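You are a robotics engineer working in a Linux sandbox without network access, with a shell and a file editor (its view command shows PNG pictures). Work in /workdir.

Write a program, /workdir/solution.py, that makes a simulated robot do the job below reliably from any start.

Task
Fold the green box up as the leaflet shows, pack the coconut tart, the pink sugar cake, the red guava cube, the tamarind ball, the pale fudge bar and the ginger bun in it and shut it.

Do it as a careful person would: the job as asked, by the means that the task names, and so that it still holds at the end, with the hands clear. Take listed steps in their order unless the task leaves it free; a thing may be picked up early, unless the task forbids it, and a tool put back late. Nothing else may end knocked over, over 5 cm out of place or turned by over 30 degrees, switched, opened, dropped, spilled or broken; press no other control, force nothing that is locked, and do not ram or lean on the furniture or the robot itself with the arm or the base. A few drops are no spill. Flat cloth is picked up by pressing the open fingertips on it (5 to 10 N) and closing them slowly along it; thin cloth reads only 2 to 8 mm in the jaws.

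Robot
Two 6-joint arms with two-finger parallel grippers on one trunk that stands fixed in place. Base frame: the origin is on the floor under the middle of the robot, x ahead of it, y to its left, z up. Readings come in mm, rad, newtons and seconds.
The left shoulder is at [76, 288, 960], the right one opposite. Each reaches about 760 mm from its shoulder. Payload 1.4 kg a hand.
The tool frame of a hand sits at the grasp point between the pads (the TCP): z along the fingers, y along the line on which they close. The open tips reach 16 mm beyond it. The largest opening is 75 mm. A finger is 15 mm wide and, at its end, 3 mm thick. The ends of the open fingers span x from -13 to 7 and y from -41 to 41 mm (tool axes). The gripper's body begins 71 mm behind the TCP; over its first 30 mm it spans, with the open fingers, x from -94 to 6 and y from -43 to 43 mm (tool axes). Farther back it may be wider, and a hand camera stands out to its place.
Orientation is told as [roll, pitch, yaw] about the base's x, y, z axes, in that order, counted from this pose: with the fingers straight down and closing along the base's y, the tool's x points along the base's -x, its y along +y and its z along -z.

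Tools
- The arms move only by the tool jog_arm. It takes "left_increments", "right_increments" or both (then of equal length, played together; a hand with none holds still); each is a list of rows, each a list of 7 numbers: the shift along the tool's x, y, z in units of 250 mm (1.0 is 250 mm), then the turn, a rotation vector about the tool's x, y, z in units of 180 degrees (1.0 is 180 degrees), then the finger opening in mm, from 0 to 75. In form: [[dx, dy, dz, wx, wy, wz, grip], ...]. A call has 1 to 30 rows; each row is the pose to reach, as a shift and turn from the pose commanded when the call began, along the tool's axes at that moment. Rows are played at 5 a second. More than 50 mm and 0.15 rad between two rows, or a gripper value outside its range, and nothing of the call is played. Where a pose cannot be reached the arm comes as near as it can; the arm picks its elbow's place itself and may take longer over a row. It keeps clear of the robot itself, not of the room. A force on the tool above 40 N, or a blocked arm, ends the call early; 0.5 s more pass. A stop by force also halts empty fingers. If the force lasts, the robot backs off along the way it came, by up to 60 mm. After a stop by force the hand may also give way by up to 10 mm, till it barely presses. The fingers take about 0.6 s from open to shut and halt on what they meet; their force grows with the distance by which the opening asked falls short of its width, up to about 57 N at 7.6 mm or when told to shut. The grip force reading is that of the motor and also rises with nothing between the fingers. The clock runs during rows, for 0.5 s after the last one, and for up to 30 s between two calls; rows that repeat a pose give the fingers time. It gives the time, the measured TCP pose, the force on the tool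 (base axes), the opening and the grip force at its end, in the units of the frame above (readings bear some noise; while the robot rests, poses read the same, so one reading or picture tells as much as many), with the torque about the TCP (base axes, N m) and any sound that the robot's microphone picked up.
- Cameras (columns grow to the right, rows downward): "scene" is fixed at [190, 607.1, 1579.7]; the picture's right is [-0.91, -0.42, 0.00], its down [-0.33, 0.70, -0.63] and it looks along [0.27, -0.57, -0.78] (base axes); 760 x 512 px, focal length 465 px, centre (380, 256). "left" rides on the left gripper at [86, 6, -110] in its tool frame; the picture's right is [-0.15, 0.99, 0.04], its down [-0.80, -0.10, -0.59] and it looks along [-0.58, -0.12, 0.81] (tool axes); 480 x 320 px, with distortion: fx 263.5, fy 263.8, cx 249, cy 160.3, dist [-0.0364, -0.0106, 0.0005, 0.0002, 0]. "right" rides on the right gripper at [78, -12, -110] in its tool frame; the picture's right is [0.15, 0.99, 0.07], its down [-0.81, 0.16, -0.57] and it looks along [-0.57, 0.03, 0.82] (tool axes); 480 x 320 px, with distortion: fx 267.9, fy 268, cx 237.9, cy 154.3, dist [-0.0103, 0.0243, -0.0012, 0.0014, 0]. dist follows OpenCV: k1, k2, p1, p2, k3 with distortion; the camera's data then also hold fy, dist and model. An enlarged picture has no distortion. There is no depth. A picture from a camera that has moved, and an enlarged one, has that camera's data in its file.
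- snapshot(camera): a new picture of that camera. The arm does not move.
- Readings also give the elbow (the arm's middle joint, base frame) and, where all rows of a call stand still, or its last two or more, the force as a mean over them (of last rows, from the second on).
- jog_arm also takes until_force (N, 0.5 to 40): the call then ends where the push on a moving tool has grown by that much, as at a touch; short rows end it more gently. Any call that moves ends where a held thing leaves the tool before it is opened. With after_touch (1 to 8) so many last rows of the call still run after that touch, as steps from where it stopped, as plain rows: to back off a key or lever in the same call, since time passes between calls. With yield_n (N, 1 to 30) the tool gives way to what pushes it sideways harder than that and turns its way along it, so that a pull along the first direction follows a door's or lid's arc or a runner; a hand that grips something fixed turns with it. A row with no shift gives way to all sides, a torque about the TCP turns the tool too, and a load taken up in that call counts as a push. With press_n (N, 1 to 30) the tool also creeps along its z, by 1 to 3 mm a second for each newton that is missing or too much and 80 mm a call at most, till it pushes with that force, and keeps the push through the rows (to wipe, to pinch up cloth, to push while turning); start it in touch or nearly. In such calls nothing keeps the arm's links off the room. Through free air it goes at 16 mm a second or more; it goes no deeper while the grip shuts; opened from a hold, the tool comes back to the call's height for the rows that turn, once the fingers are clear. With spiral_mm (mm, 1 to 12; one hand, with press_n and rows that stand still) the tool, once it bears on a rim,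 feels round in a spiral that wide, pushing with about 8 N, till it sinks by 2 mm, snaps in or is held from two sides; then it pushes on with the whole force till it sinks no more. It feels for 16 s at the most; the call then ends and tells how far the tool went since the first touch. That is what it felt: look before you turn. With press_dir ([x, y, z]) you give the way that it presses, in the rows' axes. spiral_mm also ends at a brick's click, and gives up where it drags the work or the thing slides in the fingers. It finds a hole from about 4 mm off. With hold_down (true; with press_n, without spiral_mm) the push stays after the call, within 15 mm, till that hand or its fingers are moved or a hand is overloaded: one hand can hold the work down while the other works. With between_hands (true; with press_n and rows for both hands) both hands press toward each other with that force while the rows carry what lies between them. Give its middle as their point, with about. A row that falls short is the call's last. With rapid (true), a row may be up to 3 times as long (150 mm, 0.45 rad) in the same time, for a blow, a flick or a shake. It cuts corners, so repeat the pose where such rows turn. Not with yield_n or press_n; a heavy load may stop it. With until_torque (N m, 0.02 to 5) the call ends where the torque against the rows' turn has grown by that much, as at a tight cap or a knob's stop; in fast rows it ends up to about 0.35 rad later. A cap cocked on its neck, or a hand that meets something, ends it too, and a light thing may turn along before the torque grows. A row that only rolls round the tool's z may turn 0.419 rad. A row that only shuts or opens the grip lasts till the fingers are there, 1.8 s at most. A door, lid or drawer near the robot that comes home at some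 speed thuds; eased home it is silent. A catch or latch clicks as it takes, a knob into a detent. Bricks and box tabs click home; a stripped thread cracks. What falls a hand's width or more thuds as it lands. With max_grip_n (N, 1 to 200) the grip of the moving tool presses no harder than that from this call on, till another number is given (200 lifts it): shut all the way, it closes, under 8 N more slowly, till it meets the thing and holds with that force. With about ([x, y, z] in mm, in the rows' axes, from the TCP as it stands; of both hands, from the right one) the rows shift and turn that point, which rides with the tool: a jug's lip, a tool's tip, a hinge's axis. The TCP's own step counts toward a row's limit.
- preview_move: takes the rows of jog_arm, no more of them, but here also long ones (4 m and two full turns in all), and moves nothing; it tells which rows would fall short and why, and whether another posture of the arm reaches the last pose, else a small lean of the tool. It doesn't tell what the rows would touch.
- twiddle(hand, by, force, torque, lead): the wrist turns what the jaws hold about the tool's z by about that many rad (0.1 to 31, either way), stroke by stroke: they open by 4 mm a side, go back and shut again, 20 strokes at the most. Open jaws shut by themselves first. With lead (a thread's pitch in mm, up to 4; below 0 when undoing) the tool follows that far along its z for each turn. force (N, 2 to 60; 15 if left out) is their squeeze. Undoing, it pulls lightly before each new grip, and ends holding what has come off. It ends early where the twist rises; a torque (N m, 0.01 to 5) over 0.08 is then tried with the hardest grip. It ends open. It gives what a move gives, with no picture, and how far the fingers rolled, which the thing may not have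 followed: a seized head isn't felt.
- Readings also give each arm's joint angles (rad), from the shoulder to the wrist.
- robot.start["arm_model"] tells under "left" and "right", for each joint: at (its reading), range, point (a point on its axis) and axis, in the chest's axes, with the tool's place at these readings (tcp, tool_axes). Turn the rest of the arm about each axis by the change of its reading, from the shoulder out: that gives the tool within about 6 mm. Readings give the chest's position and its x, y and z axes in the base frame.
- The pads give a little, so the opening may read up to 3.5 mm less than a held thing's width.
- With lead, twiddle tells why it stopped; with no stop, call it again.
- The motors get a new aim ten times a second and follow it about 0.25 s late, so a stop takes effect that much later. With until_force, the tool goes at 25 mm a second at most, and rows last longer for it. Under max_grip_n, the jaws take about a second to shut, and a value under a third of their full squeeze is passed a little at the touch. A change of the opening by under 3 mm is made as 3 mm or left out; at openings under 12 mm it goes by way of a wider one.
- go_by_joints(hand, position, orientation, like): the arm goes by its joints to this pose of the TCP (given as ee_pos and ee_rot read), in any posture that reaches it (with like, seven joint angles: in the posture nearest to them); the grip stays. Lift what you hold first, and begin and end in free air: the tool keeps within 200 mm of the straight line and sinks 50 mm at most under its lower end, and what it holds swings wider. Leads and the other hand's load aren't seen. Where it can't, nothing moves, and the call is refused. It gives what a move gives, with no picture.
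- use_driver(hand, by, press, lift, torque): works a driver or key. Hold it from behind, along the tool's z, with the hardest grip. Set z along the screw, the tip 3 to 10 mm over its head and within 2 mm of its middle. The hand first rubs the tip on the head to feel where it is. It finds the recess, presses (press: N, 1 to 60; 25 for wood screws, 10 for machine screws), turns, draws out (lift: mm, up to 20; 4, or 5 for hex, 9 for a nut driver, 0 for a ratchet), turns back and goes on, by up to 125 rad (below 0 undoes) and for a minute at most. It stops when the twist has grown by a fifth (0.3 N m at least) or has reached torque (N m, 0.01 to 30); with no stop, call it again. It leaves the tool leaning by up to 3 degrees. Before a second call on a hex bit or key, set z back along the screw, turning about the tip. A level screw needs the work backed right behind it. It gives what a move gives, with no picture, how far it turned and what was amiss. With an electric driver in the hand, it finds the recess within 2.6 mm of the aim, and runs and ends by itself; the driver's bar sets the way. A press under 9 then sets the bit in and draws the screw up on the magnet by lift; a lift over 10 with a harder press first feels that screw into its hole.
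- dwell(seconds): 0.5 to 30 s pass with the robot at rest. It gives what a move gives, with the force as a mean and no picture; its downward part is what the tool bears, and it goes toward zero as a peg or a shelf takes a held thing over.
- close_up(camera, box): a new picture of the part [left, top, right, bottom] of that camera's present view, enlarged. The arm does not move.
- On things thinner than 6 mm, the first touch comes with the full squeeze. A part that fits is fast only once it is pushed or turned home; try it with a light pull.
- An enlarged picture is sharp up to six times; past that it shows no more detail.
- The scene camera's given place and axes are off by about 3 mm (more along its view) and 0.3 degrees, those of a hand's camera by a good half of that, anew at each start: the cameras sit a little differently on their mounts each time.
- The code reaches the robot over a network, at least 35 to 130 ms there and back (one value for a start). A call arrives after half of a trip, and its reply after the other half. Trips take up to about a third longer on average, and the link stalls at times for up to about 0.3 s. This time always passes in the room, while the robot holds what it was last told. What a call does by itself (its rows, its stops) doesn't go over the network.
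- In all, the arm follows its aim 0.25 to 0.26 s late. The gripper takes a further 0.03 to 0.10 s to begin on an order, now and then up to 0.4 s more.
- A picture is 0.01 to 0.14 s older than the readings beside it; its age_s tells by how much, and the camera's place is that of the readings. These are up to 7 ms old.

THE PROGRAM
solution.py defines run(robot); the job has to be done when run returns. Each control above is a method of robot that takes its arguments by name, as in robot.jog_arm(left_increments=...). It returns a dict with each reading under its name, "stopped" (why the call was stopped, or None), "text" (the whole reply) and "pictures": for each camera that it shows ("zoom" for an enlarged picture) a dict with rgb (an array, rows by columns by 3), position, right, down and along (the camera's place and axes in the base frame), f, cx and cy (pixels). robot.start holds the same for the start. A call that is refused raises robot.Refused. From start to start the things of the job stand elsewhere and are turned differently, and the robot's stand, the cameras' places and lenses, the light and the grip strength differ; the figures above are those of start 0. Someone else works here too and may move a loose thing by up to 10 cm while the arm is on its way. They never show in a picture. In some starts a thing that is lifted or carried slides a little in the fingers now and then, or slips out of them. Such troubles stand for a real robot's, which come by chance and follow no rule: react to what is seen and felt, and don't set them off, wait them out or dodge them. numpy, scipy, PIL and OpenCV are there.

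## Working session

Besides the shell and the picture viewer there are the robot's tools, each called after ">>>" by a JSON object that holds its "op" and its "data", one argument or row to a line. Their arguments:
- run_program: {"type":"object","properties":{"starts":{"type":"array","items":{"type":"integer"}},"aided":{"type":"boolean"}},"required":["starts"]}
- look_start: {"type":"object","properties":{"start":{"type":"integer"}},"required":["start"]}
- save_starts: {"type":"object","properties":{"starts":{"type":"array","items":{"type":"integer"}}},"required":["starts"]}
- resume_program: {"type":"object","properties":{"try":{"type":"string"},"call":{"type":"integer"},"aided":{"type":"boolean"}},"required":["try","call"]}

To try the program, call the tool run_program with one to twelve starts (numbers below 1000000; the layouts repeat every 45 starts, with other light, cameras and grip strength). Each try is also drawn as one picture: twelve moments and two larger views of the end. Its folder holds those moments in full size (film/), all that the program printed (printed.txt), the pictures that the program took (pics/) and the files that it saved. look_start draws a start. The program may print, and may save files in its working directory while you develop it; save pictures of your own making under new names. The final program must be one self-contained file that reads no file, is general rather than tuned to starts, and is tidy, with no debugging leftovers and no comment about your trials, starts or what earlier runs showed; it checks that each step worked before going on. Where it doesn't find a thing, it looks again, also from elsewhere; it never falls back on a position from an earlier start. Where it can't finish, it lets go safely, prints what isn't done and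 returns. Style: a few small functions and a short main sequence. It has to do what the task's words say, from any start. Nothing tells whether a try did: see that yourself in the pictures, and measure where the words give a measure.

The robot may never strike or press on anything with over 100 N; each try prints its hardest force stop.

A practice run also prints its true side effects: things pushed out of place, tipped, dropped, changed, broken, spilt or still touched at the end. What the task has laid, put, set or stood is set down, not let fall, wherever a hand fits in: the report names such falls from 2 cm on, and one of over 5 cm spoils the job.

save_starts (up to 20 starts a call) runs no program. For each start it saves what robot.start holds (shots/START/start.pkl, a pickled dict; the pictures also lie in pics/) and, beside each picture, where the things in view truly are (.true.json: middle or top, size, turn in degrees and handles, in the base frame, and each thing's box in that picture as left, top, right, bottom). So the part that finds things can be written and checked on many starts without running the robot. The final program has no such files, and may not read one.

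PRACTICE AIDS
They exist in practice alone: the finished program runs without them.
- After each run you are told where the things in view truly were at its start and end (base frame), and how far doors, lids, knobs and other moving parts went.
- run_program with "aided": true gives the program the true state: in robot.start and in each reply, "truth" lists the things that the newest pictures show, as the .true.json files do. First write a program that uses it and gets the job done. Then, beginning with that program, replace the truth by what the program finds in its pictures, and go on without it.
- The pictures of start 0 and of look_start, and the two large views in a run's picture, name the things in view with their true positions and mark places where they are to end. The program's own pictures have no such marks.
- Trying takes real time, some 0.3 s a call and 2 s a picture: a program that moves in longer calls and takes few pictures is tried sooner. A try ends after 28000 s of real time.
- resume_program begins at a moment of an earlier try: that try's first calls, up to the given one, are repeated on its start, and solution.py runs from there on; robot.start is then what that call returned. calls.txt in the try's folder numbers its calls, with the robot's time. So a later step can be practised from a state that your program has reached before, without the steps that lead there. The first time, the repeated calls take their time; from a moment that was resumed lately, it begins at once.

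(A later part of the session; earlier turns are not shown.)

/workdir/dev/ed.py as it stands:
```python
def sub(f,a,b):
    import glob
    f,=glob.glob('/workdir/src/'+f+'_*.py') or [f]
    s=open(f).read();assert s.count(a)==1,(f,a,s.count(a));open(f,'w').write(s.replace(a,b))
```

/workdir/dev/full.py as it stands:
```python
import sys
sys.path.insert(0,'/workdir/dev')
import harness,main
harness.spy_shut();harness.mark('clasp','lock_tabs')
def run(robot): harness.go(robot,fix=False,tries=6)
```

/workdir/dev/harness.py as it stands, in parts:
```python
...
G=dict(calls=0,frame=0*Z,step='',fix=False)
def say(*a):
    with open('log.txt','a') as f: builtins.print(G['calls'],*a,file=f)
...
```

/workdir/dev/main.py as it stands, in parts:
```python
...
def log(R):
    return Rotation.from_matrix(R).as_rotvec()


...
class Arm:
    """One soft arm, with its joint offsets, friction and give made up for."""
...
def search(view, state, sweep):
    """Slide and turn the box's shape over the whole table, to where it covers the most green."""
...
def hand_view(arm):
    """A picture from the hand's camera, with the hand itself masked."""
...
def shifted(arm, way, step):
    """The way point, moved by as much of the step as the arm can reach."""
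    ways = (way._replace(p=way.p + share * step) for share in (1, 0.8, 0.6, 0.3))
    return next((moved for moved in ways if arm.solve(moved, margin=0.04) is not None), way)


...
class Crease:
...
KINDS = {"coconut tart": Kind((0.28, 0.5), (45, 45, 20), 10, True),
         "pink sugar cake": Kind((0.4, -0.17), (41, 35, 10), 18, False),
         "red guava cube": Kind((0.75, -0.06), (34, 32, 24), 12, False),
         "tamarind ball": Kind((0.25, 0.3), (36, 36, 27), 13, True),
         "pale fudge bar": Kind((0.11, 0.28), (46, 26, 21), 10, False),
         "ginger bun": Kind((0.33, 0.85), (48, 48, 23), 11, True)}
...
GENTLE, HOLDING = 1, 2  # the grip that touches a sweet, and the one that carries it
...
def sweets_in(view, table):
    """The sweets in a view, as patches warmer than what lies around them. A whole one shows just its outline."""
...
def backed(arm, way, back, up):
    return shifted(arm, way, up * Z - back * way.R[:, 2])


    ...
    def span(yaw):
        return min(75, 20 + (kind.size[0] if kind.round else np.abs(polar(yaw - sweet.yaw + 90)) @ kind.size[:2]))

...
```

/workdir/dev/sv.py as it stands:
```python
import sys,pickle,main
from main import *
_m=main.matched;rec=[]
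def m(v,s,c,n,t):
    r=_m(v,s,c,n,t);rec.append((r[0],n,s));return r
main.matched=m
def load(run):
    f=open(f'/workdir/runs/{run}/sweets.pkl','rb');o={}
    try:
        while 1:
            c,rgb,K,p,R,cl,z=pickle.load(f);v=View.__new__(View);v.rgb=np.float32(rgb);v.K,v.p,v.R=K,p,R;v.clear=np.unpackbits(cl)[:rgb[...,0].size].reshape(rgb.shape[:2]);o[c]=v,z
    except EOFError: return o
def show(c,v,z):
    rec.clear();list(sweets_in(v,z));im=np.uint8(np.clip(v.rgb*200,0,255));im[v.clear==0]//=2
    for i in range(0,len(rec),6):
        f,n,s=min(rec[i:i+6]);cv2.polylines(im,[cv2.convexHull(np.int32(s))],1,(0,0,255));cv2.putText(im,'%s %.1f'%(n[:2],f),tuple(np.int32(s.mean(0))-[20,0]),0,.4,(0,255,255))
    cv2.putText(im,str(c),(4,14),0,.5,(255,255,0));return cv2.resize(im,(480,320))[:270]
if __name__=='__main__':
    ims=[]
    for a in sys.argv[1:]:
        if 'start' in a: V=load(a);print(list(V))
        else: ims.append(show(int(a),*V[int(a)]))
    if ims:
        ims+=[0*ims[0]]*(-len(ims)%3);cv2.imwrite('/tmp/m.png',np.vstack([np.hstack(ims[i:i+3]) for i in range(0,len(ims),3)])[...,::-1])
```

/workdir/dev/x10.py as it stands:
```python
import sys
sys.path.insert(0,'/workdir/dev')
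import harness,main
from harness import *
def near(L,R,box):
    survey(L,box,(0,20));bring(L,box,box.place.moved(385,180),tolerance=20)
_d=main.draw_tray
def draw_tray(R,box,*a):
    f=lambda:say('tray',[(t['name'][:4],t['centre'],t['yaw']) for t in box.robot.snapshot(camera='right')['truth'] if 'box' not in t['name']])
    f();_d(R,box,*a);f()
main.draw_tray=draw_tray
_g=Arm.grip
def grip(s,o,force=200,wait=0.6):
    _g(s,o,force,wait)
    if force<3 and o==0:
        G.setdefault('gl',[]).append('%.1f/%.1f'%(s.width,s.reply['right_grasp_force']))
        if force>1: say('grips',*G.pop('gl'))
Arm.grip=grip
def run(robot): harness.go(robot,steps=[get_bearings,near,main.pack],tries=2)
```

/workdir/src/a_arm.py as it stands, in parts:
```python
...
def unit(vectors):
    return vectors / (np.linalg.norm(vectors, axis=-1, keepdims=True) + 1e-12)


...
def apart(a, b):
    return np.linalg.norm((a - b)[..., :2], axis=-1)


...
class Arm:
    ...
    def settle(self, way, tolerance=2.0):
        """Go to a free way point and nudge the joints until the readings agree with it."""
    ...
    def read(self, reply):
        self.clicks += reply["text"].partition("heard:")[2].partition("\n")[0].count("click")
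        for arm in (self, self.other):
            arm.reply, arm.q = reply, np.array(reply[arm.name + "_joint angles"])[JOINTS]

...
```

```bash
cd /workdir; grep -H -E '^[0-9]+ B ' runs/159*/log.txt | sed 's/runs.159_start//; s/.log.txt//' | cut -c1-230
```

```text
23:52 B coco 40.1/0.8(39.9)>40.1/0.9 40.3/1.2(40.1)>40.3/0.4 39.6/1.3(39.3)>39.6/1.5 39.8/1.1(39.5)>39.8/1.2 40.0/1.4(40.7)>40.0/1.0 40.1/0.9(40.9)>40.1/1.0 38.0/2.2(38.9)>38.1/2.4
23:60 B pink 30.2/1.3(29.9)>30.2/1.7 28.4/3.8(29.2)>28.4/3.6 28.9/3.3(29.4)>28.9/3.2 32.0/1.1(31.8)>32.0/1.0 30.2/1.7(30.9)>30.2/1.3 29.7/2.2(30.2)>29.7/2.5 26.7/2.0(26.3)>26.8/2.2
23:69 B red  36.0/1.2(36.7)>36.0/1.6 36.2/1.6(35.9)>36.2/0.9 35.6/2.8(36.1)>35.6/2.6 32.7/50.4(33.5)>33.2/0.0! 31.4/6.6(31.1)>31.4/7.2 32.0/4.1(31.3)>32.0/3.9 32.5/2.8(31.9)>32.5/2.1
23:82 B tama 31.4/3.4(31.5)>31.4/3.6 31.8/3.0(31.3)>31.8/2.7 32.1/1.6(31.7)>32.1/1.9 30.5/8.3(30.0)>39.9/0.1! 28.1/2.1(28.8)>28.1/1.9 25.6/2.5!(26.0)>25.7/0.0 22.8/20.0(22.6)>29.1/0.1!
23:98 B pale 24.9/5.1(25.0)>24.9/5.5 25.9/0.5(26.8)>25.9/0.0 23.4/0.1!(23.8)>23.4/0.0 20.9/2.6(21.3)>20.9/2.8 20.2/7.9(19.8)>20.2/7.6 19.0/0.0!(19.1)>19.1/0.4 19.2/0.7(20.0)>19.2/0.4
23:122 B ging 16.9/0.0(16.9)>16.9/0.0 14.8/0.0(14.8)>14.8/0.1 16.5/0.2(17.4)>16.5/0.0 15.5/0.1(16.4)>15.5/0.0 14.8/0.1(15.7)>14.8/0.0 17.6/0.0(17.5)>17.6/0.1 13.2/0.0(13.1)>13.2/0.0
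26:52 B coco 41.4/1.2!(42.0)>41.4/1.1 42.5/0.8(42.0)>42.5/1.1 41.4/1.0(41.3)>41.4/0.9 42.9/0.7!(42.8)>42.9/0.6 42.2/0.5(42.8)>42.2/1.3 42.9/0.3!(43.1)>42.9/0.5 43.3/0.5(43.1)>43.3/0.1
26:72 B pink 55.9/0.9(56.5)>55.5/0.2 38.1/0.5(35.0)>38.1/0.1 38.1/0.6(39.1)>38.1/0.6 39.2/1.1(40.2)>39.2/0.5 36.6/2.2(37.2)>36.6/1.9 36.6/1.0(36.5)>36.6/1.2 37.0/1.4(36.5)>37.0/0.7
26:96 B red  34.0/1.7(33.9)>34.0/0.8 32.9/4.4(33.2)>32.9/4.7 34.4/0.9(35.0)>34.4/0.6 33.3/4.0(33.2)>33.3/4.3 42.9/1.2(43.9)>42.9/0.3 34.4/0.9(33.9)>34.4/0.4 43.3/0.6(44.3)>43.3/0.2
26:120 B tama 31.8/1.7(32.4)>31.8/2.2 31.1/14.8(29.8)>31.1/4.9 31.8/2.7(30.9)>31.8/3.0 27.0/33.8!(29.8)>30.0/0.0 28.5/3.0!(26.9)>28.5/3.1 28.1/3.6!(28.3)>28.1/3.5 28.1/4.5(28.3)>28.1/4.2
26:138 B pale 24.1/0.9(25.0)>24.1/0.8 23.7/3.1(24.3)>23.7/3.1 24.1/1.3(24.7)>24.1/1.2 23.3/6.2(22.8)>23.3/6.0 21.5/0.0!(22.1)>21.8/0.5 20.0/5.5(18.7)>20.0/5.0 20.0/4.8(19.8)>20.0/5.0
26:162 B ging 42.9/0.5(42.8)>42.9/0.6 43.3/0.5(44.3)>43.3/0.5 40.0/3.1!(40.2)>40.0/2.9 42.2/1.4(42.0)>42.2/1.4 40.0/2.7!(41.3)>40.0/2.9 42.2/1.8(42.0)>42.5/1.2 41.8/2.2(41.3)>41.8/1.6
```

```bash
cd /workdir/dev; cat > pz.py <<'E'
import glob,re,os,pickle
from multiprocessing import Pool
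from sv import *
cv2.setNumThreads(1)
def one(run):
    V=load(run);cs=sorted(V);o=[]
    for l in open(f'/workdir/runs/{run}/log.txt'):
        m=re.search(r'(\d+) pick (\w+).*\((\d), array\(\[ *(\S+), *(\S+)\]\)\) tilt (\w+) w (\S+)',l)
        if not m: continue
        k=[c for c in cs if c<=int(m[1])][-2:]
        if len(k)<2: continue
        A=[s for s in sweets_in(*V[k[0]]) if s.name.startswith(m[2])];B=list(sweets_in(*V[k[1]]));v=V[k[1]][0]
        d=np.array([float(m[4]),float(m[5]),0])
        P=[(apart(b.p-a.p,d),i,j) for i,a in enumerate(A) for j,b in enumerate(B)]
        if not P or min(P)[0]>3: continue
        _,i,j=min(P);a,b=A[i],B[j];u=unit(b.p-v.p);r=np.cross(u,np.cross(b.p-a.p,u))
        o.append((run,a.name,b.whole,np.degrees(np.arccos(-u[2])),r,apart(a.p,b.p),float(m[7])))
    return o
runs=[f.split('/')[-2] for f in glob.glob('/workdir/runs/1[4-6]*/sweets.pkl')]
R=sum(Pool(6).map(one,runs),[]);pickle.dump(R,open('/tmp/pz.pkl','wb'))
for n in KINDS:
    print(n[:4],*['| %d-%d n%d z %.1f±%.1f'%(a,b,len(s),np.mean(s),np.std(s)) for a,b in((0,45),(45,60),(60,90)) for s in [[r[4][2] for r in R if r[1]==n and r[2] and a<=r[3]<b]] if s], 'notwhole %.1f±%.1f'%(lambda s:(np.mean(s),np.std(s)))([r[4][2] for r in R if r[1]==n and not r[2]]))
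for run in sorted(runs):
    print(run,*['%d:%.0f'%(r[3],r[4][2])+'?'*(not r[2])+'X'*(r[6]<12) for r in R if r[0]==run])
E
time python pz.py 2>&1 | cut -c1-170
```

```text
coco | 0-45 n13 z -0.1±1.2 | 45-60 n10 z -0.4±2.6 | 60-90 n3 z 0.4±0.5 notwhole 10.6±20.9
pink | 0-45 n6 z 0.5±1.2 | 45-60 n20 z 1.5±2.1 notwhole 2.3±14.9
red  | 0-45 n12 z 0.7±1.2 | 45-60 n12 z 1.1±3.3 notwhole -3.6±5.8
tama | 0-45 n13 z -0.0±2.0 | 45-60 n9 z 1.5±1.2 | 60-90 n6 z 3.8±2.0 notwhole 5.9±13.1
pale | 0-45 n10 z 0.3±0.6 | 45-60 n13 z 1.0±1.8 | 60-90 n5 z 4.5±2.1 notwhole 4.3±7.1
ging | 0-45 n10 z -0.1±0.9 | 45-60 n12 z -0.2±1.1 | 60-90 n5 z 1.2±2.8 notwhole 8.0±8.9
145_start11 51:-1 43:-1? 37:-1 40:0 46:-1 29:-0
145_start46 53:10? 61:45? 40:2 40:0 41:0 35:-1 28:0
145_start50 53:2 45:-0? 38:0 42:1 32:-0? 27:-0
145_start53 52:2 44:0 52:0 75:0? 59:1 71:3
145_start57 53:2 44:3 61:2? 59:36? 32:0 73:8
145_start62 50:3? 44:1 37:-0 42:3? 39:1 38:-0
145_start64 49:-2 40:-2? 39:-5? 34:-6 32:-2 39:2 32:-0
145_start9 51:-1 42:-1? 36:-0 40:0 44:-0 36:2
151_start101 47:-0? 44:2 46:-1 49:2 32:1
151_start102 54:2 75:6? 40:0 47:5 64:2? 51:39? 50:2
151_start90 51:-0 47:1 41:2? 46:2 51:1 54:2 56:4?
151_start91 61:37? 62:38? 44:1 37:-0 41:-0? 37:1 27:1
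151_start93 53:8? 48:4 57:22? 43:-1 36:-2 40:-0 34:-1 48:-4
151_start95 56:3 46:2 40:1 42:1 33:0 28:1?
151_start98 53:2? 44:0? 53:1? 72:1? 60:3 63:-2
151_start99 52:0? 43:-0 37:-0 40:-0 43:-0 35:-1
152_start90 50:3 59:2?
153_start90 49:4 58:5 55:4 55:4
154_start90
156_start20 54:-0 54:1 39:-0 44:-1? 61:-0? 75:-3?
156_start21 57:12? 45:-2 41:1? 45:-0 35:-1 41:-1
156_start22 54:2? 46:1 38:-2? 42:1 34:1 48:-1
156_start24 50:-0? 43:-2? 38:0 72:96? 49:0 34:1
156_start25 51:-1? 47:-13? 47:-13? 67:18? 67:3? 66:19? 50:0 50:-1 51:0 51:-0 51:-1 52:1 51:-1 51:-1 51:-1
156_start26 54:1 49:3? 55:0 54:3 43:1 62:3
156_start27 54:1 45:0 41:2 43:2 37:0 28:-1
159_start20
159_start21
159_start22
159_start23
159_start24
159_start26
159_start27
160_start20 71:25? 64:8? 61:-1 55:2 43:1 54:-0? 62:0? 75:-2?
160_start22 66:17? 64:-0? 47:1? 36:-1? 56:1 46:2 48:0
160_start25 46:-13? 46:-12? 47:-10? 45:1 70:1 65:-12? 72:3
160_start70 49:3?
161_start25 46:1 46:2 56:4 67:2? 60:4? 72:7? 74:5 72:1
161_start65 60:-1? 53:1? 41:0 54:1? 65:-23? 66:-25? 60:-1?
161_start70 49:1? 58:-8 58:2? 71:6 77:7 69:2? 78:35? 76:7? 78:9? 76:4? 76:4?
167_start22 59:-7X 64:-0? 48:3? 36:-1? 56:1? 46:1 48:2
167_start24 56:1 49:-1? 46:-0 48:2 44:-1? 39:2? 41:1
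167_start25 45:1? 56:4 68:3? 59:1? 71:2 67:5 73:5
167_start26 57:1 50:0? 54:2? 47:3 55:4 62:3
167_start90 60:-0X 60:3?X 60:1X 60:1X 68:24? 57:-4 50:3 42:3 55:4 51:1 55:2 58:1?
167_start93 55:2 46:-1 39:-3 44:1 36:-1 50:-1
real	1m30.157s
user	2m36.784s
sys	0m5.244s
```

```bash
cd /workdir; sed -n '105,116p' runs/167_start90/calls.txt | tr '\n' ';'; cat > solution.py <<'E'
import cv2,numpy as np
def run(robot):
    ims=[]
    def look():
        r=robot.snapshot(camera='right');ims.append(r['pictures']['right']['rgb'])
        print(r['right_ee_pos'],r['right_gripper_width'],r['right_grasp_force'],r['right_force'],[(t['centre'],t['size']) for t in r['truth'] if 'bun' in t['name']])
    look()
    for i in range(2):
        robot.jog_arm(right_increments=[[0,0,0.0001,0,0,0,0]]*(4-3*i),max_grip_n=1);look()
    cv2.imwrite('/tmp/m.png',np.hstack(ims)[...,::-1])
E
```

```text
105 233.1 s jog_arm;106 234.8 s jog_arm;107 234.9 s snapshot;108 236.6 s jog_arm;109 238.2 s jog_arm;110 240.5 s jog_arm;111 241.7 s jog_arm;112 242.8 s jog_arm;113 243.8 s jog_arm;114 244.9 s jog_arm;115 247.2 s jog_arm;116 248.6 s jog_arm;
```

>>> {"op": "resume_program", "data": {
  "try": "167_start90",
  "call": 109,
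  "aided": true
}}

```text
start 90: the program crashed; ended at 238 s after 1 calls; force stops 0; side effects: none; picture: runs/168_start90/film.png
truly, at the start (base frame, mm): green box middle [428.0, 93.0, 738.0], turned 19.0 degrees; coconut tart middle [664.0, -187.0, 751.0], turned -24.0 degrees; green box inside top [427.0, 95.0, 739.0], turned 19.0 degrees; pink sugar cake middle [620.0, -255.0, 752.0], turned -53.0 degrees; red guava cube middle [514.0, -202.0, 752.0], turned 165.0 degrees; tamarind ball middle [566.0, -325.0, 753.0], turned 88.0 degrees; pale fudge bar middle [590.0, -146.0, 750.0], turned -166.0 degrees; ginger bun middle [499.0, -278.0, 752.0], turned 173.0 degrees; green box left side middle [307.0, 51.0, 738.0], turned to 0.0 degrees (shut 90.0, open 0.0); green box left back ear middle [273.0, 149.0, 738.0], turned to 0.0 degrees (shut 90.0, open 0.0); green box left front ear middle [341.0, -48.0, 738.0], turned to 0.0 degrees (shut 90.0, open 0.0); green box back wall middle [394.0, 191.0, 738.0], turned to -0.0 degrees (shut 90.0, open 0.0); green box front wall middle [462.0, -4.0, 738.0], turned to -0.0 degrees (shut 90.0, open 0.0); green box left lid wing middle [249.0, 248.0, 738.0], turned to 0.0 degrees (shut 90.0, open 0.0); green box wall top middle [470.0, -28.0, 738.0], turned to -0.0 degrees (shut 90.0, open 0.0); green box inner wall middle [478.0, -51.0, 738.0], turned to 0.0 degrees (shut 90.0, open 0.0)
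truly, at the end (base frame, mm): green box middle [398.0, 178.0, 738.0], turned 22.0 degrees; coconut tart middle [664.0, -187.0, 751.0], turned -24.0 degrees; green box inside top [397.0, 180.0, 739.0], turned 22.0 degrees; pink sugar cake middle [620.0, -255.0, 752.0], turned -53.0 degrees; red guava cube middle [514.0, -202.0, 752.0], turned 165.0 degrees; tamarind ball middle [566.0, -325.0, 753.0], turned 88.0 degrees; pale fudge bar middle [590.0, -146.0, 750.0], turned -166.0 degrees; ginger bun middle [499.0, -278.0, 752.0], turned 173.0 degrees; baking tray middle [572.0, -225.0, 740.0], turned -33.0 degrees; green box lid flap middle [285.0, 450.0, 738.0], turned to 0.0 degrees (shut 90.0, open 0.0); green box lid middle [321.0, 364.0, 738.0], turned to 0.0 degrees (shut 90.0, open 0.0); green box left lid wing middle [210.0, 321.0, 738.0], turned to 0.1 degrees (shut 90.0, open 0.0); green box inner wall middle [456.0, 37.0, 738.0], turned to 0.0 degrees (shut 90.0, open 0.0); green box right lid wing middle [429.0, 412.0, 738.0], turned to 0.0 degrees (shut 90.0, open 0.0); green box wall top middle [446.0, 60.0, 738.0], turned to 0.0 degrees (shut 90.0, open 0.0); green box left front ear middle [319.0, 32.0, 738.0], turned to 0.0 degrees (shut 90.0, open 0.0)
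truly, parts that move: green box left side turns from 90 (shut) to 0 (open) degrees: 0 at the start, 0 to 0 on the way, 0 at the end; green box left back ear turns from 90 (shut) to 0 (open) degrees: 0 at the start, 0 to 0 on the way, 0 at the end; green box left front ear turns from 90 (shut) to 0 (open) degrees: 0 at the start, 0 to 0 on the way, 0 at the end; green box back wall turns from 90 (shut) to 0 (open) degrees: -0 at the start, -0 to -0 on the way, -0 at the end; green box front wall turns from 90 (shut) to 0 (open) degrees: -0 at the start, -0 to -0 on the way, -0 at the end; green box left lid wing turns from 90 (shut) to 0 (open) degrees: 0 at the start, 0 to 0.1 on the way, 0.1 at the end; green box wall top turns from 90 (shut) to 0 (open) degrees: -0 at the start, -0 to -0 on the way, 0 at the end; green box inner wall turns from 90 (shut) to 0 (open) degrees: 0 at the start, 0 to 0 on the way, 0 at the end
Traceback (most recent call last):
  File "solution.py", line 7, in run
    look()
    ~~~~^^
  File "solution.py", line 6, in look
    print(r['right_ee_pos'],r['right_gripper_width'],r['right_grasp_force'],r['right_force'],[(t['centre'],t['size']) for t in r['truth'] if 'bun' in t['name']])
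          ~^^^^^^^^^^^^^^^^
KeyError: 'right_ee_pos'
```

```bash
cd /workdir; cat > solution.py <<'E'
import cv2,numpy as np
def run(robot):
    ims=[]
    def look(r):
        ims.append(robot.snapshot(camera='right')['pictures']['right']['rgb'])
        print(r['right_ee_pos'],r['right_gripper_width'],r['right_grasp_force'],r['right_force'])
    look(robot.start)
    for i in range(2):
        look(robot.jog_arm(right_increments=[[0,0,0.0001,0,0,0,0]]*(4-3*i),max_grip_n=1))
    cv2.imwrite('/tmp/m.png',np.hstack(ims)[...,::-1])
E
```

```text
(no output)
```

>>> {"op": "resume_program", "data": {
  "try": "167_start90",
  "call": 109
}}

```text
start 90: the program ran to its end; ended at 245 s after 5 calls; force stops 0; side effects: the hand isn't clear of sweet ginger bun; picture: runs/169_start90/film.png
truly, at the start (base frame, mm): green box middle [428.0, 93.0, 738.0], turned 19.0 degrees; coconut tart middle [664.0, -187.0, 751.0], turned -24.0 degrees; green box inside top [427.0, 95.0, 739.0], turned 19.0 degrees; pink sugar cake middle [620.0, -255.0, 752.0], turned -53.0 degrees; red guava cube middle [514.0, -202.0, 752.0], turned 165.0 degrees; tamarind ball middle [566.0, -325.0, 753.0], turned 88.0 degrees; pale fudge bar middle [590.0, -146.0, 750.0], turned -166.0 degrees; ginger bun middle [499.0, -278.0, 752.0], turned 173.0 degrees; green box left side middle [307.0, 51.0, 738.0], turned to 0.0 degrees (shut 90.0, open 0.0); green box left back ear middle [273.0, 149.0, 738.0], turned to 0.0 degrees (shut 90.0, open 0.0); green box left front ear middle [341.0, -48.0, 738.0], turned to 0.0 degrees (shut 90.0, open 0.0); green box back wall middle [394.0, 191.0, 738.0], turned to -0.0 degrees (shut 90.0, open 0.0); green box front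 wall middle [462.0, -4.0, 738.0], turned to -0.0 degrees (shut 90.0, open 0.0); green box left lid wing middle [249.0, 248.0, 738.0], turned to 0.0 degrees (shut 90.0, open 0.0); green box wall top middle [470.0, -28.0, 738.0], turned to -0.0 degrees (shut 90.0, open 0.0); green box inner wall middle [478.0, -51.0, 738.0], turned to 0.0 degrees (shut 90.0, open 0.0)
truly, at the end (base frame, mm): green box middle [398.0, 178.0, 738.0], turned 22.0 degrees; coconut tart middle [664.0, -187.0, 751.0], turned -24.0 degrees; green box inside top [397.0, 180.0, 739.0], turned 22.0 degrees; pink sugar cake middle [620.0, -255.0, 752.0], turned -53.0 degrees; red guava cube middle [514.0, -202.0, 752.0], turned 165.0 degrees; tamarind ball middle [566.0, -325.0, 753.0], turned 88.0 degrees; pale fudge bar middle [590.0, -146.0, 750.0], turned -166.0 degrees; ginger bun middle [520.0, -275.0, 752.0], turned 166.0 degrees; baking tray middle [572.0, -225.0, 740.0], turned -33.0 degrees; green box lid flap middle [285.0, 450.0, 738.0], turned to 0.0 degrees (shut 90.0, open 0.0); green box lid middle [321.0, 364.0, 738.0], turned to 0.0 degrees (shut 90.0, open 0.0); green box inner wall middle [456.0, 37.0, 738.0], turned to 0.0 degrees (shut 90.0, open 0.0); green box right lid wing middle [429.0, 412.0, 738.0], turned to 0.0 degrees (shut 90.0, open 0.0); green box wall top middle [446.0, 60.0, 738.0], turned to 0.0 degrees (shut 90.0, open 0.0); green box left front ear middle [319.0, 32.0, 738.0], turned to 0.0 degrees (shut 90.0, open 0.0); green box back wall middle [358.0, 273.0, 738.0], turned to -0.0 degrees (shut 90.0, open 0.0)
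truly, parts that move: green box left side turns from 90 (shut) to 0 (open) degrees: 0 at the start, 0 to 0 on the way, 0 at the end; green box left back ear turns from 90 (shut) to 0 (open) degrees: 0 at the start, 0 to 0 on the way, 0 at the end; green box left front ear turns from 90 (shut) to 0 (open) degrees: 0 at the start, 0 to 0 on the way, 0 at the end; green box back wall turns from 90 (shut) to 0 (open) degrees: -0 at the start, -0 to -0 on the way, -0 at the end; green box front wall turns from 90 (shut) to 0 (open) degrees: -0 at the start, -0 to -0 on the way, -0 at the end; green box left lid wing turns from 90 (shut) to 0 (open) degrees: 0 at the start, 0 to 0 on the way, 0 at the end; green box wall top turns from 90 (shut) to 0 (open) degrees: -0 at the start, -0 to -0 on the way, 0 at the end; green box inner wall turns from 90 (shut) to 0 (open) degrees: 0 at the start, 0 to 0 on the way, 0 at the end
[481.8, -279.2, 752.3] 65.0 0.0 [-5.3, -0.3, 2.3]
[487.3, -279.2, 754.4] 0.0 28.8 [-4.1, 0.2, 2.7]
[487.3, -279.2, 754.4] 0.0 29.1 [-4.7, -0.4, 2.2]
```

View /tmp/m.png

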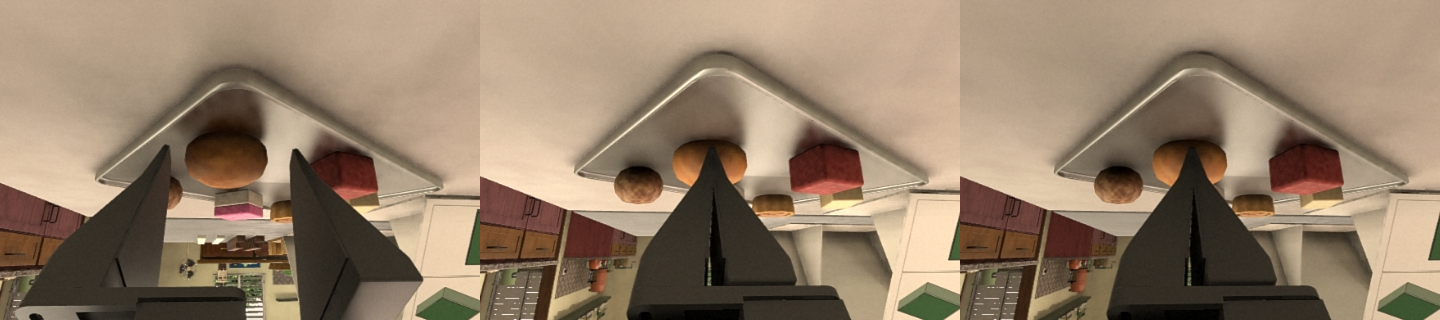

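```bash
cd /workdir/dev; cat > /tmp/e.py <<'E'
from ed import sub
sub('f','''    seen = min(sweets_in(hand_view(right), table), key=lambda other: apart(other.p, sweet.p), default=None)
    familiar = any(apart(way.p, old.p) < 15 for old in tried)
    tried.append(way)
    if seen and seen.whole and apart(seen.p, sweet.p) < 16:
        way = shifted(right, way, (seen.p - sweet.p) * [1, 1, 0])
    elif not familiar and not (seen and apart(seen.p, sweet.p) < 16):
        return None
    way = way._replace(grip=span(yaw))
    right.settle(backed(right, way, 30, 3), 3)
    right.settle(way, 3)
    right.grip(0, GENTLE, 1.4)
    right.settle(backed(right, right.way, 0, 5), 2.5)  # fingers that rub on the tray or its rim do not shut
    for _ in range(4):
        width = right.width
        right.grip(0, GENTLE, 0.2)
        if width - right.width < 0.5:
            break
    right.grip(0, HOLDING, 0.2)
    return tilt
''','''    step, familiar = second_look(right, sweet, table), any(apart(way.p, old.p) < 15 for old in tried)
    tried.append(way)
    if step is not None:
        way = shifted(right, way, step)
    elif not familiar:
        return None
    take(right, way._replace(grip=span(yaw)))
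    return tilt
''')
sub('f','''def pick(right''','''def second_look(right, sweet, table):
    """The step from where a sweet was thought to be to the line on which it is seen, or None if it is not there."""
    view = hand_view(right)
    for seen in sorted(sweets_in(view, table), key=lambda other: apart(other.p, sweet.p))[:1]:
        sight, gap = unit(seen.p - view.p), apart(seen.p, sweet.p)
        step = np.cross(sight, np.cross(seen.p - sweet.p, sight))
        if gap < 16 or gap < 32 and np.linalg.norm(step) < 10:
            return np.clip(step, -16 + 12 * Z, 16 - 12 * Z) * seen.whole
    return None


def take(right, way):
    right.settle(backed(right, way, 18, 15), 3)
    right.settle(way, 3)
    right.grip(0, GENTLE, 2.4)
    right.settle(backed(right, right.way, 0, 5), 2.5)  # fingers that rub on the tray or its rim do not shut
    for _ in range(4):
        width = right.width
        right.grip(0, GENTLE, 0.2)
        if width - right.width < 0.5:
            break
    right.grip(0, HOLDING, 0.6)


def pick(right''')
E
PYTHONPATH=. python /tmp/e.py; sh build.sh
cat >> harness.py <<'E'

_grip=Arm.grip
def grip(s,o,force=200,wait=0.6):
    _grip(s,o,force,wait)
    if force<3 and o==0:
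        G.setdefault('gl',[]).append('%.1f/%.1f'%(s.width,s.reply['right_grasp_force']))
        if force>1: say('grips',*G.pop('gl'))
Arm.grip=grip
E
python - <<'E'
s=open('x10.py').read();a=s.index('_g=Arm.grip');b=s.index('def run(robot)');open('x10.py','w').write(s[:a]+s[b:])
E
python dry3.py 3 1; python dry2.py 5; cp full.py ../solution.py; rm -rf /tmp/src_170; cp -r ../src /tmp/src_170
```

```text
get_bearings 46 {}
sides_up 93 {'z': (20, 'sides_up:915>fold_up:844')}
ears_in 46 {'z': (29, 'ears_in:986>hold_down:954'), 'hands': (33, 'ears_in:989>ear_in:972')}
front_wall_up 22 {}
front_wall_over 44 {}
back_wall_up 12 {}
wings_up 92 {}
flap_in 53 {'z': (34, 'flap_in:1194>fold_up:844')}
set_down 11 {}
pack 123 {}
lid_over 9 {}
shut 193 {'plate': (26, 'shut:1607>wings_in:1561')}
```

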